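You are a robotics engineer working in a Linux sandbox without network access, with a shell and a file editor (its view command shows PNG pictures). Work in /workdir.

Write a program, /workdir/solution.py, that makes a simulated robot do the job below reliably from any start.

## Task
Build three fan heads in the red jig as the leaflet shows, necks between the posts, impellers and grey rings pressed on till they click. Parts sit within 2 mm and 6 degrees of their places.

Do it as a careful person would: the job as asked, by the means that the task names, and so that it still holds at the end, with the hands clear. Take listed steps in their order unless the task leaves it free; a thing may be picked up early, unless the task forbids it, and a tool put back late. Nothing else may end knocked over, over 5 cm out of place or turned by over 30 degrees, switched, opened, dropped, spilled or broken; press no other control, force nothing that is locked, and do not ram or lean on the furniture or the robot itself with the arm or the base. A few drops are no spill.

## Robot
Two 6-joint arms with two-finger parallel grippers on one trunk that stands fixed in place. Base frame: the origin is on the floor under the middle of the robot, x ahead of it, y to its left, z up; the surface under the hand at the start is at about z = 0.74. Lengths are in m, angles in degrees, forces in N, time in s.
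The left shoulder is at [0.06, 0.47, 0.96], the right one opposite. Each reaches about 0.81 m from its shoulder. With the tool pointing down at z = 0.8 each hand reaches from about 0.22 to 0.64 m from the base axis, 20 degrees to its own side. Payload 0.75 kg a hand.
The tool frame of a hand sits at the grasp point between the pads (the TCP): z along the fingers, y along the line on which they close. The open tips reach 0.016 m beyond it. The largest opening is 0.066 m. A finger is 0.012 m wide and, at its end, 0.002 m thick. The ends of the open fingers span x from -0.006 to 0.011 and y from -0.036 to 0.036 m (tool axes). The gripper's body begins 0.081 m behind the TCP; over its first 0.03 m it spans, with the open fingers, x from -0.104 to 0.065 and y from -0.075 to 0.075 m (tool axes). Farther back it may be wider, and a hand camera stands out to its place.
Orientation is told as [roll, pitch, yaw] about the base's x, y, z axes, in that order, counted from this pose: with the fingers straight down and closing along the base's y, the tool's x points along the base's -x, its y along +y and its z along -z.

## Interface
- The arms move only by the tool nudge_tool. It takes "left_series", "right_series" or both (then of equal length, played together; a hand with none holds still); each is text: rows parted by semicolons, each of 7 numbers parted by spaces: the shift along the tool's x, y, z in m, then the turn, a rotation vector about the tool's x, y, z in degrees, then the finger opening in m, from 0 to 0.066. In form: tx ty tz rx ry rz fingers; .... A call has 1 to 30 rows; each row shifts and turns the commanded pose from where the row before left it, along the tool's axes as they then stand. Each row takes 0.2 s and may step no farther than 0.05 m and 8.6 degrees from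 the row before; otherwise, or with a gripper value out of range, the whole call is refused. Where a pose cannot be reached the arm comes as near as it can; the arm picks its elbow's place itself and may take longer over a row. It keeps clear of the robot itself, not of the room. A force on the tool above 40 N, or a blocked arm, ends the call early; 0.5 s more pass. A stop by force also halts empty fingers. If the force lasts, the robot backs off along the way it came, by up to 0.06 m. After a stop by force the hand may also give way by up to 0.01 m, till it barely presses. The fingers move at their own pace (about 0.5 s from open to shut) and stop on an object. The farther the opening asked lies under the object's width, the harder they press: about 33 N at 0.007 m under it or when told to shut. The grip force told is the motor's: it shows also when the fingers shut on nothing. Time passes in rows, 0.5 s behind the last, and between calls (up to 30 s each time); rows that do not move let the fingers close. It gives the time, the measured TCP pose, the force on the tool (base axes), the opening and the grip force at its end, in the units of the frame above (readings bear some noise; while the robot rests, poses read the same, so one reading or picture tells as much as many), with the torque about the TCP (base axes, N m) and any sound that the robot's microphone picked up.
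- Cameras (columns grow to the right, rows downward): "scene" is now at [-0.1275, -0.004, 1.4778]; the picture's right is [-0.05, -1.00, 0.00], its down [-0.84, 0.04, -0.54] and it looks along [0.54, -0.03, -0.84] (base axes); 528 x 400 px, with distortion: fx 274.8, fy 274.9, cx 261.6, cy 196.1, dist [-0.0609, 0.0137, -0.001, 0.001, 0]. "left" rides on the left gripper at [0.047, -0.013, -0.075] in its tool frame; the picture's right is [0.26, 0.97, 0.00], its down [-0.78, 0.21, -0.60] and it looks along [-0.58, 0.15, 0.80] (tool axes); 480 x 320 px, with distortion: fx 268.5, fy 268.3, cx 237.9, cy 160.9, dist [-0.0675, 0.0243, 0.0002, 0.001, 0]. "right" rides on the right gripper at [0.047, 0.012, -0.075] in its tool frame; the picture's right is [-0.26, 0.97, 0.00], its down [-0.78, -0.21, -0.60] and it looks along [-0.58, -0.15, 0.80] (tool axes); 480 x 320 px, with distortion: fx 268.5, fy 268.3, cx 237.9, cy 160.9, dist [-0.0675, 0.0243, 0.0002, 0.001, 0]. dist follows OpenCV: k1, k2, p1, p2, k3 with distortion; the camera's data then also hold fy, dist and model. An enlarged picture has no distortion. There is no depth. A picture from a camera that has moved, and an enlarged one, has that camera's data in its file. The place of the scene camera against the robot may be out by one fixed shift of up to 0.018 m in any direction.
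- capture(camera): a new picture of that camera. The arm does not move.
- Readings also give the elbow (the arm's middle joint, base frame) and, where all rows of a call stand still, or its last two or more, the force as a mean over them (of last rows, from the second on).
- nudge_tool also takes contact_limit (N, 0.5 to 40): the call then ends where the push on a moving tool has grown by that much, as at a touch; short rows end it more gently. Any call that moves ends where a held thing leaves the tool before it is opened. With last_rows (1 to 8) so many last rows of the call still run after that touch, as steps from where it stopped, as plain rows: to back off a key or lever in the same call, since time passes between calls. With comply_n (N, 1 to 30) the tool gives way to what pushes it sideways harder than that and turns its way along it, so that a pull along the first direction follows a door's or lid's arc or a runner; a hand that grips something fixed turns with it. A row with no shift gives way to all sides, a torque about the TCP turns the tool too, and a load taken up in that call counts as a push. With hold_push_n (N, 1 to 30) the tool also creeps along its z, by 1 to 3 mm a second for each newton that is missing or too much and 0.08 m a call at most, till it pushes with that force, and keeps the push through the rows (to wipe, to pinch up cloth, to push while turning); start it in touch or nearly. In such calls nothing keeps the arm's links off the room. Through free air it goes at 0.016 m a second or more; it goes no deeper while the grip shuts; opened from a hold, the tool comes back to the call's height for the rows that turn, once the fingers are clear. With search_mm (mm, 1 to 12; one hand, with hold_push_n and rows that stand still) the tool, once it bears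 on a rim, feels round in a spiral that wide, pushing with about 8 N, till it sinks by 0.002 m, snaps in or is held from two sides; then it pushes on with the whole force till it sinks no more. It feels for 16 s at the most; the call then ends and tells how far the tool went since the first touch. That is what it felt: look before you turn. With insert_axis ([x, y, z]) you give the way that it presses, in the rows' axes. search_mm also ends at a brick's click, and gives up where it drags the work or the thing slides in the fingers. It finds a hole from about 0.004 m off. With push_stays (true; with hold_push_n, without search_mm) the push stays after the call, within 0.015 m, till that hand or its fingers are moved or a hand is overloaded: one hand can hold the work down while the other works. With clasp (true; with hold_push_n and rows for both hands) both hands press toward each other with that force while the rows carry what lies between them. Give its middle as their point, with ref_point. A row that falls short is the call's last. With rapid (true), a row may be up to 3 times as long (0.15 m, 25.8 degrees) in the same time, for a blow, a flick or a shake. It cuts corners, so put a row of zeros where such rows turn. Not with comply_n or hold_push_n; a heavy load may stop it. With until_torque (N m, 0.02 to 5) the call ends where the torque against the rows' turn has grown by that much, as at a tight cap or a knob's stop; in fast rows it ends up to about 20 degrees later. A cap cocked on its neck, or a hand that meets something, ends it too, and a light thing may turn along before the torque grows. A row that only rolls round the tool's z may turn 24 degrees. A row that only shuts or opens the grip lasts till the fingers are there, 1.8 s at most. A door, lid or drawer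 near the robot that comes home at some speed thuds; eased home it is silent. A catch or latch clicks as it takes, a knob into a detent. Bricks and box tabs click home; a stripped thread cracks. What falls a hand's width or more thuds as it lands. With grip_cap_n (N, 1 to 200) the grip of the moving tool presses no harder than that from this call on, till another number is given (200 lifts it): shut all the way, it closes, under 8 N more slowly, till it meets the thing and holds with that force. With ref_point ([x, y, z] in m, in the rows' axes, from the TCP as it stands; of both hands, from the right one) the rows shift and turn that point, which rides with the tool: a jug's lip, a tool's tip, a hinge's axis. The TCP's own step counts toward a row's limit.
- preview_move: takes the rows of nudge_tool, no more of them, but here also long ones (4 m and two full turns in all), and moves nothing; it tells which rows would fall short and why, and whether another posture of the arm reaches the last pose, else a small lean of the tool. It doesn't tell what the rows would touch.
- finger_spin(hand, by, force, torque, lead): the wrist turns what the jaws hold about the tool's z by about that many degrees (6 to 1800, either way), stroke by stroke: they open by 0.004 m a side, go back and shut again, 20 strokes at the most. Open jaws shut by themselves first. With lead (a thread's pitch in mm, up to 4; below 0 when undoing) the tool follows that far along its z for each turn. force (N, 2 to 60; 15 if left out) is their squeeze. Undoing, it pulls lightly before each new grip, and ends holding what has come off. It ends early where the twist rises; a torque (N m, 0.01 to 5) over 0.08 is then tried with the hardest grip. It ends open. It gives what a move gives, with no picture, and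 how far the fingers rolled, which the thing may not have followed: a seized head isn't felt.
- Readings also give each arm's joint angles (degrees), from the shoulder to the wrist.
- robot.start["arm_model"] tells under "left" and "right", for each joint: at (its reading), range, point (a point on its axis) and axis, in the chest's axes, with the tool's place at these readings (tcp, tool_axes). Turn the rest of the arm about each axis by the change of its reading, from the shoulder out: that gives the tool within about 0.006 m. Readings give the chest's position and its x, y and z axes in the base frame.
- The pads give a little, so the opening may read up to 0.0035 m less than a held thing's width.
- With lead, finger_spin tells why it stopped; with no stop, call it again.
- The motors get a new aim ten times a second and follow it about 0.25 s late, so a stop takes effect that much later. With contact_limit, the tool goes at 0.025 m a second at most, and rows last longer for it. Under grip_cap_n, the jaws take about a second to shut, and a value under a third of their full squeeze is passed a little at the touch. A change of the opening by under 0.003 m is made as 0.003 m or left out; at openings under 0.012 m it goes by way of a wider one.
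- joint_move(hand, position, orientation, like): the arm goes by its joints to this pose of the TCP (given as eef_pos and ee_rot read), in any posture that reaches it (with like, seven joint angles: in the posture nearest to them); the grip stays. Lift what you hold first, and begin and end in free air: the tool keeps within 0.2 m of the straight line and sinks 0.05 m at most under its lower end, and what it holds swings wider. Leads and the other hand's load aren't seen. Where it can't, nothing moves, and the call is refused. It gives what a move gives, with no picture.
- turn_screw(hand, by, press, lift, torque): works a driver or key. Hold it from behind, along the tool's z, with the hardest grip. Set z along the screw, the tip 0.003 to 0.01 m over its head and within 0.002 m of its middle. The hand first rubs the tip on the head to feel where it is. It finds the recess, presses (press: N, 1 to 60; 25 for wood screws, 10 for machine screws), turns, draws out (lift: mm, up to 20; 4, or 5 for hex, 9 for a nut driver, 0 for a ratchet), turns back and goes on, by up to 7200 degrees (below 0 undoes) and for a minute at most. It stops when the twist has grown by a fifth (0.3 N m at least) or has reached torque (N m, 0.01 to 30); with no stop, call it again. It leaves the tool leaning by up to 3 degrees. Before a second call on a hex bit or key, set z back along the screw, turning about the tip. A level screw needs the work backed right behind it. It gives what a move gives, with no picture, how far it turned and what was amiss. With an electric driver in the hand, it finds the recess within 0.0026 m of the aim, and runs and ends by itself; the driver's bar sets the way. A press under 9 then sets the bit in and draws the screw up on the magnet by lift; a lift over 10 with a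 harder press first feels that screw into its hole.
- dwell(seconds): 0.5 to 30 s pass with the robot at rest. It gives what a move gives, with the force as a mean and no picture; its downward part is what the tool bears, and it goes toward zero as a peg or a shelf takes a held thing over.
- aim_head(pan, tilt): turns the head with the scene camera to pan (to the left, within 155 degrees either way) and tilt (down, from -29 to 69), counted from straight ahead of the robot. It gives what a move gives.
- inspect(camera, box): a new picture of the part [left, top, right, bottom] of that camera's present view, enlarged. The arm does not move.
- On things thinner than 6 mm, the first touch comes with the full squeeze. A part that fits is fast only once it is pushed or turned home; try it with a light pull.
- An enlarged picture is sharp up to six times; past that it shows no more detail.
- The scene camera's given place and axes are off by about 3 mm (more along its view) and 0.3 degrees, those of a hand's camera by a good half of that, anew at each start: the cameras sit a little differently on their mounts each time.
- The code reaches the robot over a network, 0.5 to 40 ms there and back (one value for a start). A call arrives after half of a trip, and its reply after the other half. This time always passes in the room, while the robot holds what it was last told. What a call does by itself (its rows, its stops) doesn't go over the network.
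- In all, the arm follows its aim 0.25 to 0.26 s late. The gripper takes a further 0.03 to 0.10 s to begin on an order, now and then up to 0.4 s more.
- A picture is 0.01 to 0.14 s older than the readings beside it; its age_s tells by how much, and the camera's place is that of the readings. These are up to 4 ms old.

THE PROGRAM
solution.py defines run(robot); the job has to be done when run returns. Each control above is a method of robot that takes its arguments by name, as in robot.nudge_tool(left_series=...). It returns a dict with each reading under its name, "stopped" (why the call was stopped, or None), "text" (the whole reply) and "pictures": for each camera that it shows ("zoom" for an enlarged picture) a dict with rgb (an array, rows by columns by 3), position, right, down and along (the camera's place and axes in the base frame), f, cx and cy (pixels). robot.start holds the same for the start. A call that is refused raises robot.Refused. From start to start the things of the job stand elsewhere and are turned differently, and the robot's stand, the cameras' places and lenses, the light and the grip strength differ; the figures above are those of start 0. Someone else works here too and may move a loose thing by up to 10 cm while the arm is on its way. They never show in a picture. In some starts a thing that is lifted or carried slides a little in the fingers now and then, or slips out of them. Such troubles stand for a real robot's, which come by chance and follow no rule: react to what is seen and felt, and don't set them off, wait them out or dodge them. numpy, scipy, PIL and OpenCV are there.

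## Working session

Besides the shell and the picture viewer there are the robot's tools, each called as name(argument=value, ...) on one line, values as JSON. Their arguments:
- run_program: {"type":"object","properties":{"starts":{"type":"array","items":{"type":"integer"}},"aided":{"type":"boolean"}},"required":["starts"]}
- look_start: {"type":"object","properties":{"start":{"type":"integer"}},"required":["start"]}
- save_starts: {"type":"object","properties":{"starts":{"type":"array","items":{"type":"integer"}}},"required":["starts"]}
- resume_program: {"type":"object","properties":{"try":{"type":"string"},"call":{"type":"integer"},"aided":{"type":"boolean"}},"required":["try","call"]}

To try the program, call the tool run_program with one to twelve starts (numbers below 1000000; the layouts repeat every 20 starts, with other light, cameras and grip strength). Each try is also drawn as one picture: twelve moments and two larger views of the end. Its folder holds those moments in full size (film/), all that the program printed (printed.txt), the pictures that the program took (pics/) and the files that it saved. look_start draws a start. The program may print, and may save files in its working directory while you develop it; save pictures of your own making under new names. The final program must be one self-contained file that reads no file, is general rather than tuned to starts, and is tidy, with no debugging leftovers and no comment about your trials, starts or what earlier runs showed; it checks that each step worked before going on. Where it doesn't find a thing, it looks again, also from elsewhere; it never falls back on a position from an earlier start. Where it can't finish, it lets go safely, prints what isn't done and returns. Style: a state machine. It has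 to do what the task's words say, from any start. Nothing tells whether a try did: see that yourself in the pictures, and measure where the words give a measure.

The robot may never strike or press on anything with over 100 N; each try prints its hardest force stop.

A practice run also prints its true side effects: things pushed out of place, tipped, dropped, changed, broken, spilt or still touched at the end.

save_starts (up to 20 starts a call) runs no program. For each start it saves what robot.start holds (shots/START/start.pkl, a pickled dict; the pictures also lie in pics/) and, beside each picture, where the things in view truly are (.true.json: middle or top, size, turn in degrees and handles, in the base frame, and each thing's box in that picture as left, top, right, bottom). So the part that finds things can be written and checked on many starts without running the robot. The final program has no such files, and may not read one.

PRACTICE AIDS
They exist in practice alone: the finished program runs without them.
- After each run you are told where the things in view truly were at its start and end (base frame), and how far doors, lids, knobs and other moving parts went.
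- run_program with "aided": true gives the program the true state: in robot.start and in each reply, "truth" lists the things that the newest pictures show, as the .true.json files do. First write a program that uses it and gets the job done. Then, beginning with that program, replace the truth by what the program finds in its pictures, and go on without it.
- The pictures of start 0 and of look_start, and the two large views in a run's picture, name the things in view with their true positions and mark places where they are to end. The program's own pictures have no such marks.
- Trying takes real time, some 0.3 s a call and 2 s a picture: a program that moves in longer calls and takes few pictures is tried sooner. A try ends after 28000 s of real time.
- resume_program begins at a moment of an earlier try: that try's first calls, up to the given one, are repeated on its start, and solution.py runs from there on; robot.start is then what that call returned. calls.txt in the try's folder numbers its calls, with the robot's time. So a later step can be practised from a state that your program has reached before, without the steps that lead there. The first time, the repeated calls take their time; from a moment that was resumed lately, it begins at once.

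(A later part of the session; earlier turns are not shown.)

```bash
cd /workdir && cat src/c_vision.py src/d_arm.py
```

```text
# ---------------------------------------------------------------- vision

class Picture:
    """A picture with its lens and the pose of its camera in the world."""

    def __init__(self, data, camera):
        self.rgb = data["rgb"].astype(np.float32)
        self.size = np.array(self.rgb.shape[1::-1])
        self.focal = np.array([data["f"], data.get("fy", data["f"])])
        self.centre = np.array([data["cx"], data["cy"]])
        self.distortion = data.get("dist", np.zeros(5))
        self.camera = camera

    def project(self, points):
        local = (np.asarray(points, float) - self.camera.p) @ self.camera.R
        x, y = (np.clip(local[..., i] / np.maximum(local[..., 2], 1.0), -1.5, 1.5) for i in (0, 1))
        k1, k2, p1, p2 = self.distortion[:4]
        r2 = x * x + y * y
        gain = 1 + k1 * r2 + k2 * r2 * r2
        return self.centre + self.focal * np.stack([x * gain + 2 * p1 * x * y + p2 * (r2 + 2 * x * x),
                                                    y * gain + 2 * p2 * x * y + p1 * (r2 + 2 * y * y)], -1)

    def contains(self, pixels, border=4):
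        return ((pixels > border) & (pixels < self.size - 1 - border)).all(-1)

    def scale(self, point):
        """Pixels to a millimetre at that point."""
        return self.focal[0] / max((point - self.camera.p) @ self.camera.R[:, 2], 1.0)

    def trace(self, edges, pose):
        """Pixels of the edge samples, and the directions to their left."""
        pixels = self.project(pose @ edges[:, POINT])
        along = unit(self.project(pose @ (edges[:, POINT] + 0.01 * edges[:, TANGENT])) - pixels)
        return pixels, along[:, ::-1] * [1, -1]

    def visible(self, shape, pose, others=()):
        """The samples of the shape's edges that nothing known hides from this camera."""
        edges, eye = carried(shape.edges, pose), self.camera.p
        points = edges[:, POINT]
        seen = (unit(eye - points) * edges[:, FACE]).sum(1) > edges[:, LEAST]
        seen &= self.contains(self.project(points))
        for other, where, margin in [(shape, pose, -0.3)] + [(*thing, 1.0) for thing in others]:
            if other.solids and seen.any():
                seen[seen] = ~other.hides(where, eye, points[seen], margin)
        return shape.edges[seen]

    def find_edges(self, pixels, normals, contrast, reach):
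        """Offset along each normal to the likeliest edge of the expected contrast, and its strength."""
        steps = np.arange(-reach - 3, reach + 3.1, 0.5)
        lines = pixels[:, None] + steps[:, None] * normals[:, None]
        sideways = normals[:, None, ::-1] * [1, -1]
        colours = np.mean([sample(self.rgb, lines + k * sideways) for k in (-1.3, 0, 1.3)], axis=0)
        response = answer(2 * gaussian_filter1d(colours, 1.5, axis=1, order=1), contrast[:, None])
        before, here, after = response[:, :-2], response[:, 1:-1], response[:, 2:]
        steps = steps[1:-1]
        merit = here * (here >= before) * (here > after) * (np.abs(steps) <= reach) * np.exp(-(steps / reach) ** 2)
        best = np.arange(len(pixels)), merit.argmax(1)
        bend = np.minimum(before[best] - 2 * here[best] + after[best], -1e-6)
        offsets = steps[best[1]] + np.clip(0.25 * (before[best] - after[best]) / bend, -0.5, 0.5)
        return offsets, here[best] * (merit[best] > 0) * self.contains(pixels, 2)

    def slopes(self, stride):
        """How the colours change across and down the picture, blurred to suit steps of that many pixels."""
        blurred = cv2.GaussianBlur(self.rgb, (0, 0), 0.6 + 0.5 * stride)
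        slopes = np.stack([cv2.Sobel(blurred, -1, 1, 0), cv2.Sobel(blurred, -1, 0, 1)], -1) * stride / 8
        slopes[[0, -1]] = slopes[:, [0, -1]] = 0
        return slopes

    def score(self, slopes, pixels, normals, contrast):
        """For each row of pixels, how well they lie on edges with these normals and contrasts."""
        u, v = np.clip(np.rint(pixels).astype(int), 0, self.size - 1).transpose(2, 0, 1)
        response = answer(np.einsum("snck,nk->snc", slopes[v, u], normals), contrast)
        return (response / (np.abs(response) + 10)).sum(1) / max(12, len(normals))

    def search(self, edges, poses, radius):
        """The best of the poses, with the shift in the picture, up to radius, that lays its edges on the picture's."""
        stride = max(1.0, radius / 20)
        slopes = self.slopes(stride)
        shifts = np.mgrid[-radius:radius + 0.1:stride, -radius:radius + 0.1:stride].reshape(2, -1).T
        edges = edges[::max(1, len(edges) // 150)]
        results = []
        for pose in poses:
            pixels, normals = self.trace(edges, pose)
            scores = self.score(slopes, pixels + shifts[:, None], normals, edges[:, CONTRAST])
            results.append((scores.max(), pose, shifts[scores.argmax()]))
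        return max(results, key=lambda result: result[0])[1:]

    def plain(self, places):
        """Which places have no edge near them."""
        edgy = np.linalg.norm(self.slopes(2.0), axis=(2, 3)) > 12
        near = cv2.distanceTransform(np.uint8(~edgy), cv2.DIST_L2, 3)
        return sample(near, self.project(places)[:, None])[:, 0] > 28 * self.scale(places.mean(0))

    def scan(self, shape, turns, places, spacing):
        """The best few poses, that far apart, for a shape among all the turns and places."""
        if not len(places):
            return []
        slopes, scores, counts = self.slopes(1.5), [], []
        for turn in turns:
            pose = Pose(places.mean(0), turn)
            edges = self.visible(shape, pose)
            counts.append([len(edges)])
            edges = edges[::max(1, len(edges) // 60)]
            points, normals = edges[:, POINT] @ pose.R.T, self.trace(edges, pose)[1]
            scores.append(np.concatenate([self.score(slopes, self.project(some[:, None] + points), normals, edges[:, CONTRAST])
                                          for some in np.array_split(places, 1 + len(places) // 500)]))
        scores = np.multiply(scores, counts) / max(1, np.max(counts))
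        poses, turns, scores = [], np.array(turns)[np.argmax(scores, 0)], np.max(scores, 0)
        while len(poses) < 6 and scores.max() > 0.15:
            best = scores.argmax()
            poses.append(Pose(places[best], turns[best]))
            scores[apart(places, places[best]) < spacing] = 0
        return poses


def grid(xs, ys, z, step):
    x, y = np.mgrid[xs[0]:xs[1]:step, ys[0]:ys[1]:step].reshape(2, -1)
    return np.c_[x, y, np.full(len(x), z)]


def given_camera(data):
    """The pose that the robot tells for a picture's camera, in its base frame."""
    return Pose(1000 * np.array(data["position"]),
                Rotation.from_matrix(np.c_[data["right"], data["down"], data["along"]]).as_matrix())


def enlarge(robot, name, picture, points):
    """A new, enlarged picture of that part of a camera's picture which holds the points."""
    pixels, size = picture.project(points), picture.size
    half = size / 2 * np.clip((np.ptp(pixels, axis=0) / size).max(), 1 / 6, 1)
    middle = np.clip((pixels.min(0) + pixels.max(0)) / 2, half, size - half)
    frame = [int(v) for v in np.r_[middle - half, middle + half]]
    return Picture(robot.inspect(camera=name, box=frame)["pictures"]["zoom"], picture.camera)


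def sample(image, pixels):
    return cv2.remap(image, pixels.astype(np.float32), None, cv2.INTER_LINEAR, borderMode=cv2.BORDER_REPLICATE)


def answer(slopes, contrast):
    """How strongly slopes of colour show the expected contrast."""
    return np.where(contrast.any(-1), (slopes * contrast).sum(-1), np.linalg.norm(slopes, axis=-1))


class Fit:
    """The pose that lays a shape's edges on those in a picture.

    doubt: how far the guess may be out (three shifts, three turns about the world's axes).
    radius: how far to search round the guess, and round each of the other starts.
    slack: how far an edge may still lie from its place after that search.
    match: the share of the edge samples in view that lie on an edge of the picture.
    proof: the same, but less so if fewer samples are in view than from straight above.
    """

    def __init__(self, picture, shape, guess, doubt, others=(), radius=0.0, starts=(), slack=1.3):
        self.picture, self.shape, self.guess, self.doubt = picture, shape, guess, np.array(doubt, float)
        self.pose, self.match, self.count = guess, 0.0, 0
        edges = picture.visible(shape, guess, others)
        if len(edges) < 12:
            return
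        scale = picture.scale(guess.p)
        if radius:
            self.pose, shift = picture.search(edges, [guess, *starts], radius * scale)
            pixels, normals = picture.trace(edges, self.pose)
            self.adjust(edges, pixels + shift, normals, np.ones(len(edges)), 20.0)
        for reach in np.geomspace(max(2.5, slack * scale), max(1.5, 0.5 * scale), 3 if slack < 2 else 7):
            edges = picture.visible(shape, self.pose, others)
            if len(edges) < 12:
                return
            pixels, normals = picture.trace(edges, self.pose)
            offsets, strength = picture.find_edges(pixels, normals, edges[:, CONTRAST], reach)
            misses = self.adjust(edges, pixels + offsets[:, None] * normals, normals,
                                 np.clip(strength / 3 - 0.3, 0, 1.5), reach / 4)
        self.edges, self.count = edges, len(edges)
        self.agrees = (np.abs(misses) < max(0.7, 0.2 * scale)) & (strength > 2)
        self.match = self.agrees.mean()

    @property
    def proof(self):
        from_above = (self.shape.edges[:, FACE] @ UP > self.shape.edges[:, LEAST]).sum()
        return self.match * min(1.0, self.count / from_above)

    def adjust(self, edges, targets, normals, weights, spread):
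        """Robust Gauss-Newton steps toward the found edges; returns the misses in pixels."""
        def misses(pose):
            return ((self.picture.project(pose @ edges[:, POINT]) - targets) * normals).sum(1)

        for _ in range(4):
            miss = misses(self.pose)
            slopes = np.transpose([misses(self.pose.moved(step)) - miss for step in 1e-3 * np.eye(6)]) / 1e-3
            weighted = slopes.T * weights / (1 + (miss / spread) ** 2)
            self.firmness = weighted @ slopes
            pull = weighted @ miss + self.guess.step_to(self.pose) / self.doubt ** 2
            self.pose = self.pose.moved(-np.linalg.solve(self.firmness + np.diag(self.doubt ** -2.0), pull))
        return misses(self.pose)


def fit_anyhow(picture, kind, guess, doubt, others, enough, radius=0.0, turn=0.0):
    """Fits a part round the guess, then round other places and tilts till the match is good enough."""
    best = Fit(picture, kind.shape, guess, doubt, others, radius, kind.turned(guess, turn))
    for reach, tilts in ((4, [8]), (12, [15, 28])):
        if best.match < enough:
            starts = kind.turned(guess, max(turn, 26)) + kind.tilted(best.pose, *tilts)
            fit = Fit(picture, kind.shape, guess, [5, 5, 4, 10, 10, 10], others, max(reach, radius), starts, 2.5)
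            best = fit if fit.match > best.match + 0.16 else best
    return best


def fit_motor(picture, guess, others):
    """Fits a motor to an enlarged picture.  Its tilt shows only in where the shaft points."""
    pose = Fit(picture, MOTOR_FACE, guess @ BOSS_TOP, [3, 3, 1, 0.1, 0.1, 0.1], others, 6).pose
    turns = [pose.R @ rotation(*turn) for turn in grid((-30, 31), (-30, 31), 0, 2.5)]
    fit = max((Fit(picture, MOTOR_END, start, [1, 1, 2, 2, 2, 0.1], others, slack=0.4)
               for start in [pose] + picture.scan(SHAFT, turns, pose.p[None], 1)), key=lambda fit: fit.match)
    fit.pose = fit.pose @ BOSS_TOP.inverse()
    return fit


def triangulate(views, kind, guess):
    """The pose of a part that agrees best with pictures from several sides, and the proof for it.

    views: pairs of a picture and the things that may hide the part in it.
    """
    pose = guess
    for radius, doubt in ((6, [3, 3, 5, 4, 4, 5]), (1, [1, 1, 2, 2, 2, 2]), (1, [1, 1, 0.5, 0.5, 0.5, 1])):
        fits = [Fit(picture, kind.shape, pose, doubt, others, radius) for picture, others in views]
        good = [fit for fit in fits if fit.match > 0.4]
        if not good:
            return guess, 0.0
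        firmness = sum(fit.firmness for fit in good) + np.diag(np.array(doubt, float) ** -2)
        pose = pose.moved(np.linalg.solve(firmness, sum(fit.firmness @ pose.step_to(fit.pose) for fit in good)))
    return pose, np.median([fit.proof for fit in fits])


# ---------------------------------------------------------------- the arms

FINGERS_DOWN = np.diag([-1.0, 1.0, -1.0])
GRIPPER_CORNERS = [(x, side * y, z) for side in (-1, 1) for x, y, z in (
    (-114, 22, -120), (-104, 22, -94), (-25, 75, -73), (60, 25, -70), (0, 36, 16), (50, 40, -200), (-50, 40, -200))]
STAND_FRONT, STAND_TOP = 215.0, 900.0  # the gripper keeps ahead of or above the robot's stand
JOINT_ENDS = np.array([175, 69.8, 178, 175, 126, 175])  # of the commands; the shoulder sags a little beyond
STIFFNESS = np.array([1.35, 4.5, 4.0, 1.06, 1.45, 0.6])  # N m to a degree


class Stopped(Exception):
    """The robot ended a move early."""


def leaning(heading, tilt):
    """Tool axes with the fingers pointing down and toward the heading, the camera on top."""
    return rotation(z=heading) @ rotation(y=-tilt) @ FINGERS_DOWN @ rotation(z=180)


class Arm:
    """One arm: where its tool truly is, and how to get it elsewhere on soft, sticky joints."""

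    def __init__(self, robot, name):
        self.robot, self.name = robot, name
        self.side = 1 if name == "left" else -1
        self.shoulder = np.array([60.0, 470.0 * self.side, 960.0])
        place = np.array([47.0, -12.45 * self.side, -75.0])
        along = unit(np.array([0, 0, -9.6]) - place)
        right = unit(np.cross(along, UP))
        self.mount = Pose(place, np.c_[right, np.cross(along, right), along])
        self.base, self.offsets, self.drift = Pose(), np.zeros(6), Pose()
        self.home = self.backward(Pose((300, 470 * self.side, 1000), leaning(30 * self.side, 10)))
        self.trim, self.clicks, self.yaw_slack = np.zeros(6), 0, 2.0
        self.read(dict(robot.start, stopped=None, text=""))
        self.command, self.opening, self.in_step = self.joints.copy(), 66.0, False

    # -- kinematics

    def forward(self, q):
        upper = rotation(z=q[0]) @ rotation(y=q[1])
        fore = upper @ rotation(y=q[2])
        R = fore @ rotation(z=q[3]) @ rotation(y=q[4]) @ rotation(z=q[5])
        return Pose(self.shoulder + upper @ (60, 0, 300) + fore @ (0, 0, 300) + R @ (0, 0, 199.8), R)

    def backward(self, pose):
        wrist = pose @ (0, 0, -199.8) - self.shoulder
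        upper, crook = np.hypot(60, 300), np.arctan2(60, 300)
        bend = np.arccos(np.clip((wrist @ wrist - upper ** 2 - 300 ** 2) / (2 * upper * 300), -1, 1))
        lift = np.arctan2(np.hypot(*wrist[:2]), wrist[2]) - np.arctan2(300 * np.sin(bend), upper + 300 * np.cos(bend))
        q = np.degrees([np.arctan2(wrist[1], wrist[0]), lift - crook, bend + crook])
        M = (rotation(z=q[0]) @ rotation(y=q[1] + q[2])).T @ pose.R
        return np.r_[q, np.degrees([np.arctan2(M[1, 2], M[0, 2]), np.arccos(np.clip(M[2, 2], -1, 1)),
                                    np.arctan2(M[2, 1], -M[2, 0])])]

    def tool_at(self, q):
        return self.drift @ self.base @ self.forward(q + self.offsets)

    def joints_for(self, tool):
        return self.backward((self.drift @ self.base).inverse() @ tool) - self.offsets

    @property
    def tool(self):
        return self.tool_at(self.joints)

    def jacobian(self, frame):
        """How a frame that rides on the tool shifts and turns with each joint."""
        here = self.tool @ frame
        return np.transpose([here.step_to(self.tool_at(self.joints + step) @ frame) for step in 0.01 * np.eye(6)]) / 0.01

    def reaches(self, tool):
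        """Whether the arm can take that pose, clear of its stand and of the room."""
        q = self.joints_for(tool)
        if not (q[1] < JOINT_ENDS[1] + 1.5 and 28 < q[2] < 155 and 10 < q[4] < 120 and abs(q[5]) < 170):
            return False
        corners = tool @ GRIPPER_CORNERS
        x, _, z = (self.base.inverse() @ corners).T
        return ((x > STAND_FRONT) | (z > STAND_TOP)).all() and all(solid.distance(corners).min() > 22 for solid in ROOM)

    def bearing(self, point):
        """The heading from the shoulder to a point."""
        x, y, _ = point - self.base @ self.shoulder
        return np.degrees(np.arctan2(y, x))

    def calibrate(self, sightings):
        """Fits the base's place and the joints' zeros to pairs of joint readings and true camera poses."""
        base = self.base

        def misses(x):
            self.base, self.offsets = base.moved(x[:6]), x[6:]
            return np.concatenate([x / [20, 20, 2, 0.1, 0.1, 0.5, 1, 1, 1, 1.5, 1.5, 1.5]] + [
                camera.step_to(self.tool_at(q) @ self.mount) / [0.4, 0.4, 0.4, 0.12, 0.12, 0.12] for q, camera in sightings])

        self.drift = Pose()
        misses(least_squares(misses, np.r_[np.zeros(6), self.offsets], loss="soft_l1", f_scale=2).x)

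    # -- talking to the robot

    def picture(self):
        return Picture(self.robot.capture(camera=self.name)["pictures"][self.name], self.tool @ self.mount)

    def read(self, reply):
        R = Rotation.from_euler("xyz", reply[self.name + "_ee_rot"], degrees=True).as_matrix() @ FINGERS_DOWN
        self.joints = self.backward(Pose(1000 * np.array(reply[self.name + "_eef_pos"]), R))
        self.width = 1000 * reply[self.name + "_width"]
        self.force = np.array(reply.get(self.name + "_mean force", reply[self.name + "_wrist_force"]))
        self.clicks += str(reply.get("heard")).count("snap")
        if reply["stopped"] or "out of reach" in reply["text"]:
            self.command, self.trim, self.in_step = self.joints.copy(), np.zeros(6), False
            raise Stopped(reply["stopped"] or "a pose was out of reach")

    def jump(self, q):
        """Commands the joints outright, which also puts our record of the command in step with the robot's."""
        pose = self.forward(q)
        angles = Rotation.from_matrix(pose.R @ FINGERS_DOWN).as_euler("xyz", degrees=True)
        like = [-self.side * q[0], q[1], 0.0, q[2], -self.side * q[3], q[4], -self.side * q[5]]
        self.read(self.robot.joint_move(hand=self.name, position=(pose.p / 1000).tolist(),
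                                        orientation=angles.tolist(), like=[float(angle) for angle in like]))
        self.command, self.in_step = q.copy(), True

    def rows(self, commands):
        """The steps between successive joint commands, each in the tool's axes."""
        poses = [self.forward(q) for q in commands]
        return np.array([Pose().step_to(before.inverse() @ after) for before, after in zip(poses, poses[1:])])

    def drive(self, *path, opening=None, rest=0):
        """Commands the joints along straight legs, then rests for some rows."""
        self.opening = self.opening if opening is None else opening
        commands = [self.command]
        for goal in path:
            goal = np.minimum(goal, JOINT_ENDS)
            steps = self.rows(np.linspace(commands[-1], goal, 9))
            count = 8 * np.linalg.norm(steps.reshape(-1, 2, 3), axis=2) / (45, 8)
            commands += list(np.linspace(commands[-1], goal, int(count.max()) + 2)[1:])
        commands += commands[-1:] * rest
        rows = self.rows(commands)
        for first in range(0, len(rows), 30):
            series = "; ".join(" ".join("%.7f" % v for v in (*row[:3] / 1000, *row[3:], self.opening / 1000))
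                               for row in rows[first:first + 30])
            self.read(self.robot.nudge_tool(**{self.name + "_series": series}))
            self.command = commands[min(first + 30, len(rows))]

    # -- moving in spite of sag and friction

    def lag(self, q, change):
        """How far the joints come to rest from their command, having moved by that change."""
        load = np.linalg.norm((self.forward(q).p - self.shoulder)[:2]) / 620
        sag = np.array([0, 1.3 * load, 0.6, 0, 0.1, 0])
        play = np.array([0.25, 0.8 * load, 0.38, 0.12, 0.15, 0.3])
        return sag - play * np.clip(change / [0.08, 0.1, 0.15, 0.15, 0.15, 0.2], -1, 1)

    def follow(self, path, **options):
        """Moves the joints through the readings."""
        self.drive(*[q - self.lag(q, q - before) + self.trim for before, q in zip([self.joints, *path], path)], **options)

    def go(self, *tools, **options):
        """Moves the tool through poses close by."""
        self.follow([self.joints_for(tool) for tool in tools], **options)

    def route(self, goal, rise, stride):
        """Readings along the straight way to a goal, in an arch that lifts each pose by at least rise(pose)."""
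        start, end = (tool.raised(rise(tool)) for tool in (self.tool, goal))
        first, last = self.joints_for(start), self.joints_for(end)
        count = int(max(np.abs(last - first).max() / 7.5, np.linalg.norm(end.p - start.p) / stride)) + 2
        path, places = np.linspace(first, last, count), np.linspace(start.p, end.p, count)
        heights = maximum_filter1d([p[2] + rise(Pose(p, self.tool_at(q).R)) for q, p in zip(path, places)], 3)
        places[:, 2] = np.minimum(np.maximum.accumulate(heights), np.maximum.accumulate(heights[::-1])[::-1])
        for q, place in zip(path, places):
            q[:3] = least_squares(lambda big: self.tool_at(np.r_[big, q[3:]]).p - place, q[:3], max_nfev=8).x
        return [first, *path, last, self.joints_for(goal)]

    def error(self, frame, goal):
        return (self.tool @ frame).step_to(goal)

    def step(self, frame, goal, push=0.0, **options):
        """One short move of a frame that rides on the tool, sparing the joints that would stick; push bears down."""
        slopes, weights = self.jacobian(frame), 1 / np.array([0.3, 0.3, 1, 0.5, 0.5, self.yaw_slack])
        matrix = np.vstack([slopes * weights[:, None], np.diag([1, 1, 1, 1, 1, 0.3])])
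        wanted = np.r_[self.error(frame, goal) * weights, np.zeros(6)]
        change = np.linalg.lstsq(matrix, wanted, rcond=None)[0]
        if -0.7 < change[1] < 0:
            matrix[7, 1] = 1e3
            change = np.linalg.lstsq(matrix, wanted, rcond=None)[0]
        q = self.joints + change
        bend = -push * np.degrees(slopes[2] / 1000) / STIFFNESS
        self.drive(q - self.lag(q, change + bend) + self.trim + bend, **options)
        return q - self.joints

    def steer(self, frame, goal, level, height, tries=6):
        """Steps through free air till the frame is within those distances of the goal."""
        for attempt in range(tries + 1):
            error = self.error(frame, goal)
            if np.hypot(*error[:2]) < level and abs(error[2]) < height and abs(error[5]) < 3.5 * self.yaw_slack:
                return True
            if attempt < tries:
                self.trim = np.clip(self.trim + 0.3 * self.step(frame, goal).clip(-0.3, 0.3), -0.8, 0.8)
        return False
```

```bash
cd /workdir && cat src/e_bench.py src/f_plan.py; cat dev/x5.py dev/mk.sh dev/lg.sh
```

```text
# ---------------------------------------------------------------- the bench

class Part:
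    """A part: loose while it has no seat, and done once it is checked to be home."""

    def __init__(self, kind, pose):
        self.kind, self.pose, self.seat = kind, pose, None
        self.clicked = self.done = False
        self.misses = 0

    @property
    def thing(self):
        return self.kind.shape, self.pose


class Bench:
    """What stands on the bench, as the scene camera and the hands have seen it."""

    def __init__(self, robot):
        self.robot, self.parts, self.free_places = robot, [], np.zeros((0, 3))
        self.wide = self.camera = self.base = None
        self.mirages, self.last_seen = [], {}

    def things(self, near, but=None, within=150):
        """Shapes and poses of the jig and of the parts near a point."""
        return [(JIG, Pose())] + [part.thing for part in self.parts
                                  if part is not but and apart(part.pose.p, near) < within]

    def rise(self, points, floor, but=None):
        """How far the points have to rise to pass well over the floor's height and all that stands below them."""
        floors = np.where((self.base.inverse() @ points)[:, 0] > STAND_FRONT, floor, STAND_TOP - JIG_HEIGHT)
        outlines = [seat @ [(-44, y, POST_HEIGHT) for y in (-12, 12)] for seat in SEATS]
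        for outline in outlines + [part.pose @ part.kind.outline for part in self.parts if part is not but]:
            over = apart(points[:, None], outline).min(1) < 24
            floors[over] = np.maximum(floors[over], outline[:, 2].max())
        return max(0.0, (floors + 16 - points[:, 2]).max())

    def find_jig(self, pan, tilt):
        """Aims the head and places the scene camera and the robot's base in the world."""
        self.robot.aim_head(pan=pan, tilt=tilt)
        data = self.robot.capture(camera="scene")["pictures"]["scene"]
        self.wide = Picture(data, given_camera(data))
        turns = [rotation(z=yaw) for yaw in range(-24, 25, 8)]
        for guess in self.wide.scan(JIG, turns, grid((330, 760), (-260, 260), JIG_HEIGHT, 5), 60)[:3]:
            picture = enlarge(self.robot, "scene", self.wide, guess @ [(x, y, 0) for x in (-100, 100) for y in (-200, 200)])
            fit = Fit(picture, JIG, guess, [20, 20, 10, 0.2, 0.2, 8], radius=10, slack=6)
            if fit.match > 0.55:
                self.camera = fit.pose.inverse() @ picture.camera
                self.base = Pose(np.r_[fit.pose.p[:2], JIG_HEIGHT], rotation(z=fit.pose.yaw)).inverse()
                return True
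        return False

    def survey(self):
        """Notes where there is room to stand a part, and returns the likeliest of the parts that are lacking."""
        sightings, free = [], []
        for x in (220, 500):
            for y in range(-660, 400, 240):
                corners = [(x + dx, y + dy, JIG_HEIGHT) for dx in (-30, 330) for dy in (-40, 280)]
                picture = enlarge(self.robot, "scene", self.wide, corners)
                picture.camera = self.camera
                places = self.base @ grid((x, x + 280), (y, y + 240), JIG_HEIGHT + TRAY, 2.5)
                plain = picture.plain(places)
                free.append(places[plain])
                sightings += self.sight_parts(picture, places[~plain])
        self.free_places, self.mirages, found = np.vstack(free), [], []
        for _, kind, pose in sorted(sightings, key=lambda sighting: -sighting[0]):
            clear = all(apart(pose.p, part.pose.p) > kind.radius + part.kind.radius - 8 for part in self.parts + found)
            if clear and self.lacks(kind) > sum(part.kind is kind for part in found):
                found.append(Part(kind, pose))
                self.last_seen.setdefault(kind, pose.p)
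        return found

    def sight_parts(self, picture, places):
        for kind in filter(self.lacks, LEAFLET_ORDER):
            for guess in picture.scan(kind.shape, kind.upright, places, 25):
                fit = Fit(picture, kind.shape, guess, [5, 5, 1.5, 0.3, 0.3, 10], radius=3, starts=kind.turned(guess))
                if fit.match > 0.55:
                    yield fit.match, kind, fit.pose

    def sight_stray(self, picture, kind, middle, gripper):
        """A part not yet known in a view from above, be it level or aslant, on the bench or on other things."""
        things, fits = self.things(middle, within=220), []
        for z in (TRAY, 8, 24, 42, 58):
            places = middle * (1, 1, 0) + grid((-120, 120), (-120, 120), z, 2)
            borne = np.min([shape.distance(pose, places) for shape, pose in things], axis=0) < kind.radius
            seen = picture.contains(picture.project(places), 20) & ~picture.plain(places)
            places = places[seen & (borne | (z < 10)) & self.unexplained(kind, places)]
            turns = kind.upright + kind.aslant * (z > TRAY)
            fits += [Fit(picture, kind.shape, guess, [5, 5, 6, 6, 6, 10], things + [gripper], 3, slack=2.5)
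                     for guess in picture.scan(kind.shape, turns, places, 15)]
        fits = [fit_anyhow(picture, kind, fit.pose, fit.doubt, things + [gripper], 0.7, 3, 180)
                for fit in sorted(fits, key=lambda fit: -fit.proof)[:6]]
        fits = [fit for fit in fits if fit.proof > 0.45 and self.unexplained(kind, fit.pose.p)]
        return Part(kind, max(fits, key=lambda fit: fit.proof).pose) if fits else None

    def unexplained(self, kind, places, but=None):
        """At which places a sighting is not merely that of a known part.  Any part has details like a motor's."""
        fresh = np.ones(places.shape[:-1], bool)
        for part in self.parts + self.mirages:
            distance, rise = apart(places, part.pose.p), np.abs(places[..., 2] - part.pose.p[2])
            if part is not but and kind is MOTOR:
                fresh &= distance > part.kind.radius + 5
            elif part is not but and part.kind is kind:
                fresh &= (distance > kind.radius / 2) | (rise > kind.height - 2)
        return fresh

    def lacks(self, kind):
        return len(SEATS) - sum(part.kind is kind for part in self.parts)

    def free_spots(self, part):
        """A few clear places between the arms to stand a part on."""
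        places, spots = self.free_places, []
        for place in places[np.argsort(apart(places, self.base @ (345, 0, 0)))[:6000:15]]:
            clear = (apart(places, place) < 30).sum() > 0.97 * np.pi * (30 / 2.5) ** 2
            alone = all(apart(other.pose.p, place) > 100 for other in self.parts if other is not part)
            if clear and alone and all(apart(spot.p, place) > 45 for spot in spots):
                spots.append(Pose((*place[:2], MAT)))
        return spots[:5]

    def lose(self, part):
        """Notes that a part is no longer where it was."""
        self.parts.remove(part)
        self.last_seen[part.kind] = part.pose.p

    def in_seat(self, seat, kind):
        return next((part for part in self.parts if part.seat == seat and part.kind is kind), None)

    def missing(self, seats):
        """The kinds and seats still to be done, in the leaflet's order."""
        done = [(part.kind, part.seat) for part in self.parts if part.done]
        return [(kind, seat) for kind in LEAFLET_ORDER for seat in seats if (kind, seat) not in done]


# ---------------------------------------------------------------- planning

GRIP_POINT = np.array([1.0, 0.0, 15.0])
TILTS, HEADINGS = (21, 26, 30, 33, 36, 39, 42, 45), np.arange(-180, 180, 4)


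def holding(kind, pose, heading, tilt):
    """The tool's pose when it holds a part that stands there.  A barrel's headings count from its own x."""
    R = pose.R @ leaning(heading - (0 if kind is BARREL else pose.yaw), tilt)
    return Pose(pose @ (0, 0, kind.grip_height) - R @ GRIP_POINT, R)


def holds(arm, kind, pose, things):
    """Tables by tilt and heading: how awkward it is for the arm to hold a part there, and its wrist's roll."""
    skin = np.vstack([gripper_skin(kind.opening), gripper_skin(2 * kind.grip_radius)])
    costs, rolls = np.full((len(TILTS), len(HEADINGS)), np.inf), np.zeros((len(TILTS), len(HEADINGS)))
    for i, j in np.ndindex(costs.shape):
        tool = holding(kind, pose, HEADINGS[j], TILTS[i])
        if not (arm.reaches(tool) and arm.reaches(Pose((*tool.p[:2], 115), tool.R))):
            continue
        q = arm.joints_for(tool)
        cost = abs(TILTS[i] - 30) / 6 + ((abs(q[5]) - 145) / 50) ** 2
        cost += max(0, q[1] - 63) ** 2 / 8 + max(0, 55 - q[2]) ** 2 / 150
        points = tool @ skin
        margins = 0.1 * np.linalg.norm(points - tool @ GRIP_POINT, axis=1).clip(10, 120)
        gaps = [shape.distance(where, points) for shape, where in things] + [points[:, 2] - min(pose.p[2], TRAY)]
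        room = (gaps / margins).min()
        if room > 0.2:
            costs[i, j], rolls[i, j] = cost + 3 / room, q[5]
    return np.array([costs, rolls])


class Carry:
    """How one arm takes a part to a goal: its seat, or a place where it is taken up anew."""

    def __init__(self, arm, part, goal, seat, starts, ends):
        self.arm, self.part, self.goal, self.seat = arm, part, goal, seat
        self.origin, self.failures = (part.pose, part.seat), 0
        swings = np.abs(starts[1][:, :, None] - ends[1][:, None])
        costs = starts[0][:, :, None] + ends[0][:, None] + np.maximum(0, swings - 100) / 12
        if part.kind is BARREL:
            over_neck = np.abs(np.abs(HEADINGS) - 90) < 30
            costs += np.where(np.eye(len(HEADINGS)), 2 * over_neck, np.inf)
        i, j, k = np.unravel_index(costs.argmin(), costs.shape)
        self.cost, self.tilt, self.first_heading, self.last_heading = costs[i, j, k], TILTS[i], HEADINGS[j], HEADINGS[k]

    @property
    def first_tool(self):
        return holding(self.part.kind, self.part.pose, self.first_heading, self.tilt)

    @property
    def last_tool(self):
        return holding(self.part.kind, self.goal, self.last_heading, self.tilt)

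    def turn_back(self):
        """Makes the place that the part came from the goal."""
        (self.goal, self.seat), self.last_heading = self.origin, self.first_heading


def plan_carry(bench, arms, part, seat):
    """The best next carry to bring a part to a seat, or None."""
    def ways(pose):
        return [holds(arm, part.kind, pose, bench.things(pose.p, part, 210)) for arm in arms]

    def cheapest(goal, seat, starts, ends):
        return min((Carry(arm, part, goal, seat, *pair) for arm, *pair in zip(arms, starts, ends)), key=lambda c: c.cost)

    goal = SEATS[seat].raised(part.kind.seated)
    starts, ends = ways(part.pose), ways(goal)
    best = cheapest(goal, seat, starts, ends)
    for count, spot in enumerate(bench.free_spots(part)):
        if best.cost < (16 if count else 8) or np.isinf([start[0] for start in starts]).all():
            break
        straight = ways(spot)
        for yaw in range(-96, 97, 12) if part.kind is BARREL else [0]:
            middles = np.roll(straight, -yaw // 4, axis=-1)
            carry = cheapest(Pose(spot.p, rotation(z=yaw)), None, starts, middles)
            carry.cost += 3 + cheapest(goal, seat, middles, ends).cost
            best = min(best, carry, key=lambda c: c.cost)
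    return best if np.isfinite(best.cost) else None
def traced(name):
    f = getattr(Job, name)
    def g(s, *a, **k):
        NOW['state'] = name; c = s.carry
        if name == 'approach': x = (s.arm.name, s.part.kind.name, s.part.pose.p, 'seat', c.seat, 't%d h%d/%d c%.0f' % (c.tilt, c.first_heading, c.last_heading, c.cost))
        elif name == 'lift': x = ('w', s.arm.width, 'e', s.arm.error(FINGERTIPS, c.first_tool @ FINGERTIPS))
        elif name == 'lower': x = (s.arm.error(s.held, s.target.raised(s.part.kind.mouth)),)
        else: x = ()
        say(name.upper(), *x); p = s.part
        r = f(s, *a, **k)
        if name == 'verify' and p.seat is not None: say('   SEATED', p.kind.name, p.seat, p.done, p.pose.p - SEATS[p.seat].raised(p.kind.seated).p)
        if name == 'gauge' or name == 'search' and r.__name__ == 'gauge': say('   POSE', name, s.part.kind.name, s.part.pose.p, 'tilt %.0f yaw %.0f' % (s.part.pose.tilt, s.part.pose.yaw), s.part in s.bench.parts, s.part.seat, s.part.done)
        if name == 'survey': say('   FOUND', len(s.bench.parts), Counter(p.kind.name[-4:] for p in s.bench.parts if p.seat is None), [(k.name, p.round()) for k, p in s.lookouts[:2]])
        return r
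    g.__name__ = name; setattr(Job, name, g)
for n in dir(Job):
    if n in 'begin calibrate survey look_again approach grasp lift transport put_down align lower press settle release verify lose_sight recover abandon inspect finish search gauge upright'.split(): traced(n)
_sb = Job.setback
def _setback(s, what, state): say('### SETBACK', what); return _sb(s, '[%d] %s' % (NOW['n'], what), state)
Job.setback = _setback
_w = Job.watch
def _watch(s, *a, **k):
    h = s.held; r = _w(s, *a, **k); t = s.arm.tool
    say('    watch', r, 'slide', (t @ h).step_to(t @ s.held), *(('at', Pose(s.target.p + s.part.kind.seated * UP, s.target.R).step_to(s.part.pose), 'f', s.arm.force) if s.target and NOW['state'] not in ('lift', 'put_down') else ()))
    return r
Job.watch = _watch
_st = Arm.step
def _step(s, frame, goal, push=0.0, **k):
    r = _st(s, frame, goal, push, **k)
    if push: say('    push', push, 'f', s.force)
    return r
Arm.step = _step
_tri = triangulate
def triangulate(views, kind, guess):
    r = _tri(views, kind, guess); say('    triangulate', len(views), r[0].p, 'tilt %.0f proof %.2f' % (r[0].tilt, r[1])); return r
def run(robot):
    t=time.time()
    try: Job(Logged(robot)).run()
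    except Exception: traceback.print_exc(file=sys.stdout)
    save(); print('real %.0f cpu %.0f calls %d'%(time.time()-t,time.process_time(),NOW['n']))
#!/bin/sh
cd /workdir; cat src/[a-m]_*.py dev/log.py "$@" > solution.py
#!/bin/sh
# lg.sh RUN FROM TO : log lines without the jig fits
awk -v a=$2 -v b=$3 '$1>=a && $1<=b' /workdir/runs/$1/log.txt | grep -v "fit jig\|stops so far" | cut -c1-${4:-150}
```

```bash
cd /workdir && sh dev/lg.sh 028_start60 0 60 170 | head -70; echo ...; sh dev/lg.sh 028_start60 372 410 170; cat dev/log.py; cat dev/crop.py
```

```text
   0     0 BEGIN
   5     8 CALIBRATE
   7    13       fit fingers 0.92/110 [ 1.2  0.7 -0.7  0.  -0.2 -0.2]
   9    16       fit fingers 0.82/110 [ 1.1  1.  -0.6  0.  -0.1 -0.1]
  11    20       fit fingers 0.95/110 [ 1.1  0.6 -1.  -0.1 -0.1 -0.1]
  13    23       fit fingers 0.97/110 [ 0.7  1.2 -0.8  0.  -0.1 -0.1]
  17    39       fit fingers 0.96/110 [ 1.3 -0.5 -0.7 -0.2 -0.1 -0.2]
  19    42       fit fingers 1.00/110 [ 1.3 -0.2 -0.9 -0.2 -0.1 -0.1]
  23    56       fit fingers 0.60/110 [-0.4  1.5 -1.8 -0.1 -0.1  0.2]
  25    60       fit fingers 0.67/110 [ 0.3  1.5 -1.8 -0.1 -0.1  0.1]
  27    64       fit fingers 0.61/110 [-0.7 -1.4  1.9  0.1  0.  -0.4]
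  29    67       fit fingers 0.68/110 [ 0.1  1.3 -1.6 -0.1 -0.   0.1]
  33    82       fit fingers 0.69/110 [-1.4  0.7 -1.8  0.  -0.1  0.1]
  35    85       fit fingers 0.69/110 [-1.5  0.4 -1.1  0.  -0.1  0.2]
  37    95 SURVEY
  47    95    FOUND 18 Counter({'ring': 3, 'ille': 3, 'rier': 3, 'rrel': 3, 'otor': 3, 'ller': 3}) [('grey ring', array([ 64., 232.,  -6.])), ('grey ring', array([ 64., 4
  47    95 SEARCH
  47    95 APPROACH left rear grille [-22.8 227.4  -6. ] seat 0 t36 h-4/-12 c9
  49   114       fit rear grille 0.89/353 [-1.2 -0.2  0.   0.   0.1 -0. ]
  49   114 GRASP
  51   115       fit rear grille 0.84/353 [-0.1 -0.1  0.3  0.1 -0.  -0. ]
  55   119 LIFT w 53.199999999999996 e [-0.1  1.  -0.4  0.3 -0.6 -0.5]
  57   120       fit rear grille 0.78/335 [-0.1 -1.   0.6 -0.1 -0.2  0. ]
  57   120     watch True slide [-0.1 -1.   0.6 -0.1 -0.2  0. ]
  57   120 TRANSPORT
  58   123 ALIGN
  59   123       fit rear grille 0.71/335 [-0.  -0.   0.   0.1  0.2 -0.1]
  59   123     watch True slide [-0.  -0.   0.   0.1  0.2 -0.1] at [-0.2 -1.6 20.9 -0.3  0.3 -0.1] f [ 2.9 -2.1  3.6]
...
 372   445       fit boss 0.99/67 [-0.1 -0.1  0.1  0.  -0.  -0. ]
 372   445       fit close-up 0.97/107 [-0.   0.  -0.   0.4 -0.4 -0. ]
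 372   445       fit close-up 0.97/107 [-0.   0.  -0.   0.4 -0.4 -0. ]
 372   445     watch True slide [ 0.2  0.   0.   0.  -0.5 -0. ] at [-1.1 -0.6  2.1 -0.3  0.3 -0.3] f [-1.4 -1.7  2.6]
 372   445 SETTLE
 373   446     push 7 f [-4.4 -2.4 11. ]
 374   447     push 1 f [-2.2 -1.1  5.8]
 375   448     push 1 f [-7.5 -5.   5.3]
 375   448 RELEASE
 378   451 VERIFY
 379   451       fit motor 0.77/64 [ 0.1  0.1  0.   0.   0.1 -0. ]
 380   451       fit boss 0.96/76 [-0.2 -0.1  0.2  0.   0.  -0. ]
 380   451       fit close-up 0.84/116 [-0.  0.  0.  0. -0. -0.]
 380   451       fit close-up 0.84/116 [-0.  0.  0.  0. -0. -0.]
 380   451    SEATED motor 2 True [0.  0.1 0. ]
 380   451 APPROACH right impeller [  -0.4 -257.1   -5.7] seat None t30 h4/44 c7
 382   456       fit impeller 0.86/209 [ 0.8 -0.8  0.7  0.3 -0.   0.1]
 382   456 GRASP
 384   457       fit impeller 0.82/171 [-0.2 -0.1 -0.4  0.1  0.   0. ]
 400   469 ### SETBACK the fingers do not get round it
 400   469 GAUGE
 404   488       fit impeller 0.33/208 [ 0.7 -5.2 -0.9  3.1  0.6 19.4]
 404   488       fit impeller 0.42/202 [  4.4  -9.8   6.9   0.1 -13.7  17.6]
 404   488       fit impeller 0.73/207 [ -0.6 -10.4   0.3  -0.5   0.8   1.3]
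 406   492       fit impeller 0.27/184 [-2.2 -7.6  3.1 -1.  -0.8 -4.9]
 406   492       fit impeller 0.83/173 [ -0.8 -10.5   0.7  -0.7   0.    1.2]
 408   494       fit impeller 0.31/208 [  1.3  -3.8  -2.2   3.5  -0.2 -24.2]
 408   494       fit impeller 0.42/209 [  0.4 -10.    0.2   3.5  -4.1 -14.1]
 408   494       fit impeller 0.89/208 [ -0.8 -10.7   0.2   0.4  -0.2   1.4]
 408   494       fit impeller 0.73/207 [ 0.2  0.3  0.1 -0.9  0.9 -0.1]
 408   494       fit impeller 0.83/173 [-0.   0.2  0.5 -1.1  0.2 -0.2]
 408   494       fit impeller 0.89/208 [-0. -0.  0. -0.  0.  0.]
 408   494       fit impeller 0.73/207 [ 0.1  0.1  0.7 -0.3  0.5  0.1]
 408   494       fit impeller 0.83/173 [-0.   0.   1.  -0.5 -0.2  0. ]
 408   494       fit impeller 0.89/208 [-0.  -0.2  0.7  0.5 -0.4  0.2]
 408   494       fit impeller 0.72/207 [ 0.1  0.2  0.3 -0.1  0.2  0. ]
 408   494       fit impeller 0.82/173 [-0.  -0.   0.4 -0.1 -0.1 -0. ]
 408   494       fit impeller 0.88/208 [-0.  -0.2  0.3  0.2 -0.2  0.2]
 408   494     triangulate 3 [  -0.7 -268.5   -6.1] tilt 0 proof 0.71
 408   494    POSE gauge impeller [  -0.7 -268.5   -6.1] tilt 0 yaw 19 True None False
 408   494 SEARCH
 408   494 APPROACH right impeller [  -0.7 -268.5   -6.1] seat None t30 h4/44 c7


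import pickle, time, traceback, sys
np.set_printoptions(linewidth=200, suppress=True, precision=1, legacy='1.25')
LOG = []; TXT = []; NOW = {'t': 0, 'n': 0}
def plain(v):
    if isinstance(v, Pose): return ('Pose', v.p, v.R)
    if isinstance(v, (list, tuple)): return [plain(x) for x in v]
    return v
class Logged:
    def __init__(s, r): s.r = r; s.start = r.start; s.Refused = r.Refused; LOG.append(('start', {}, r.start))
    def __getattr__(s, n):
        def f(**k):
            o = getattr(s.r, n)(**k); NOW['n'] += 1; NOW['t'] = o.get('t', NOW['t'])
            c = dict(o); c['n'] = NOW['n']
            if o.get('pictures'):
                c['pictures'] = {a: dict(b, rgb=cv2.imencode('.png', b['rgb'])[1]) for a, b in o['pictures'].items()}
            LOG.append((n, k, c))
            extra = [l for l in o['text'].split('\n') if n not in ('capture', 'inspect') and not l.startswith(('t:', 'left_', 'right_', 'left joints', 'right joints', 'chest', 'head pan', 'stops so far'))]
            if extra or o.get('stopped'): say('  !!', n, o.get('stopped'), extra)
            return o
        return f
def say(*a): TXT.append('%4d %5.0f ' % (NOW['n'], NOW['t']) + ' '.join(str(x) for x in a))
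def note(tag, **k):
    LOG.append(('note', tag, k))
    if tag != 'stiff': say('   ', tag, *['%s=%s' % (a, round(b, 2) if isinstance(b, float) else b) for a, b in k.items()])
_fit = Fit.__init__
def _logged_fit(s, picture, shape, guess, doubt, others=(), *a, **k):
    _fit(s, picture, shape, guess, doubt, others, *a, **k)
    if picture.size[0] == 528 and NOW.get('state') in ('survey', 'begin'): return
    if NOW.get('state') == 'search' and s.match < 0.5: return
    names = {id(K.shape): K.name for K in LEAFLET_ORDER}; names[id(JIG)] = 'jig'; names[id(MOTOR_END)] = 'close-up'; names[id(MOTOR_FACE)] = 'boss'
    nm = names.get(id(shape), 'built' if not shape.solids else 'fingers')
    LOG.append(('fit', nm, dict(n=NOW['n'], camera=plain(picture.camera), guess=plain(guess), pose=plain(s.pose), match=s.match, count=s.count, doubt=doubt, a=plain(a), k={x: plain(y) for x, y in k.items()},
        others=[(names.get(id(o), 'fingers'), plain(p)) for o, p in others], edges=s.edges.astype(np.float32) if s.count else None, agrees=s.agrees if s.count else None)))
    say('      fit', nm, '%.2f/%d' % (s.match, s.count), guess.step_to(s.pose))
Fit.__init__ = _logged_fit
def save():
    with open('log.txt', 'w') as f: f.write('\n'.join(TXT) + '\n')
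    with open('log.pkl', 'wb') as f: pickle.dump(LOG, f)
def traced(name):
    f = getattr(Job, name)
    def g(s, *a, **k):
        NOW['state'] = name; c = s.carry
        say(name, *((s.arm.name, s.part.kind.name, s.part.pose.p, 'seat', c.seat, 't%d h%d/%d' % (c.tilt, c.first_heading, c.last_heading)) if name == 'approach' else ()))
        return f(s, *a, **k)
    g.__name__ = name; setattr(Job, name, g)
"""crop.py RUN n1,n2,... kindname [cols scale half]: crops round the last fit of that kind, raw and with overlay"""
exec(open('/workdir/dev/fits.py').read().split("if __name__")[0])
L,P=load('runs/'+sys.argv[1]); ims=[]; k=float(sys.argv[5]) if len(sys.argv)>5 else 5; h=int(sys.argv[6]) if len(sys.argv)>6 else 38
kind=[K for K in LEAFLET_ORDER if sys.argv[3] in K.name][0]
for c in map(int,sys.argv[2].split(',')):
    c=min(P,key=lambda n:abs(n-c)); F=[o for n,t,o in L if n=='fit' and o['n']==c and sys.argv[3] in str(t)]
    o=F[0]; pic=picture(P,o); po=pose(o['pose'])
    m=np.round(pic.project(po@(0,0,kind.height*.6))).astype(int); x0,y0=m-h
    im=cv2.resize(cv2.warpAffine(pic.rgb[...,::-1].copy(),np.float32([[1,0,-x0],[0,1,-y0]]),(2*h,2*h)),None,fx=k,fy=k,interpolation=cv2.INTER_CUBIC).clip(0,255).astype(np.uint8)
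    im=np.ascontiguousarray(im)
    for u in pic.project(po@kind.shape.edges[:,POINT]): cv2.circle(im,tuple(np.round(((u-(x0,y0)+.5)*k-.5)*16).astype(int)),14,(255,0,0),-1,cv2.LINE_AA,4)
    cv2.putText(im,str(c),(4,16),0,.55,(0,255,255),1); ims.append(im)
sheet(ims,int(sys.argv[4]) if len(sys.argv)>4 else 4)
```

```bash
cd /workdir && cat dev/fits.py; python3 dev/fits.py runs/028_start60 23,25,27,29,33,35 3 1.4
```

```text
"""fits.py RUN n1,n2,... [cols scale]: overlays of logged fits at those call numbers"""
exec(open('/workdir/dev/dl.py').read())
def load(run):
    L=pickle.load(open(run+'/log.pkl','rb')); P={o['n']:o for n,t,o in L if n in('capture','inspect')}
    return L,P
def pose(t): return Pose(t[1],t[2])
def picture(P,o):
    d=dict(list(P[o['n']]['pictures'].values())[0]); d['rgb']=cv2.imdecode(d['rgb'],1); return Picture(d,pose(o['camera']))
if __name__=='__main__':
    L,P=load(sys.argv[1]); ims=[]; k=float(sys.argv[4]) if len(sys.argv)>4 else 1
    for c in map(int,sys.argv[2].split(',')):
        c=min(P,key=lambda n:abs(n-c)); F=[o for n,t,o in L if n=='fit' and o['n']==c]
        F=[f for f in F if 'best' not in sys.argv or f is max(F,key=lambda f:f['match']*(f['count']>40)*(f['doubt'][3]!=.3))]
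        if not F:
            im=cv2.resize(cv2.imdecode(list(P[c]['pictures'].values())[0]['rgb'],1)[...,::-1],None,fx=k,fy=k)
        else:
            pic=picture(P,F[0]); im=cv2.resize(pic.rgb[...,::-1],None,fx=k,fy=k,interpolation=cv2.INTER_CUBIC).clip(0,255).astype(np.uint8)
        for o in F:
            if not o['count']: continue
            pic.camera=pose(o['camera'])
            for u,g in zip(pic.project(pose(o['pose'])@o['edges'][:,POINT]),o['agrees']): cv2.circle(im,tuple(np.round(((u+.5)*k-.5)*16).astype(int)),10,(0,255,0) if g else (0,0,255),-1,cv2.LINE_AA,4)
        im=np.ascontiguousarray(im); cv2.putText(im,str(c),(4,16),0,.55,(0,255,255),1); ims.append(im)
    sheet(ims,int(sys.argv[3]) if len(sys.argv)>3 else 3)
```

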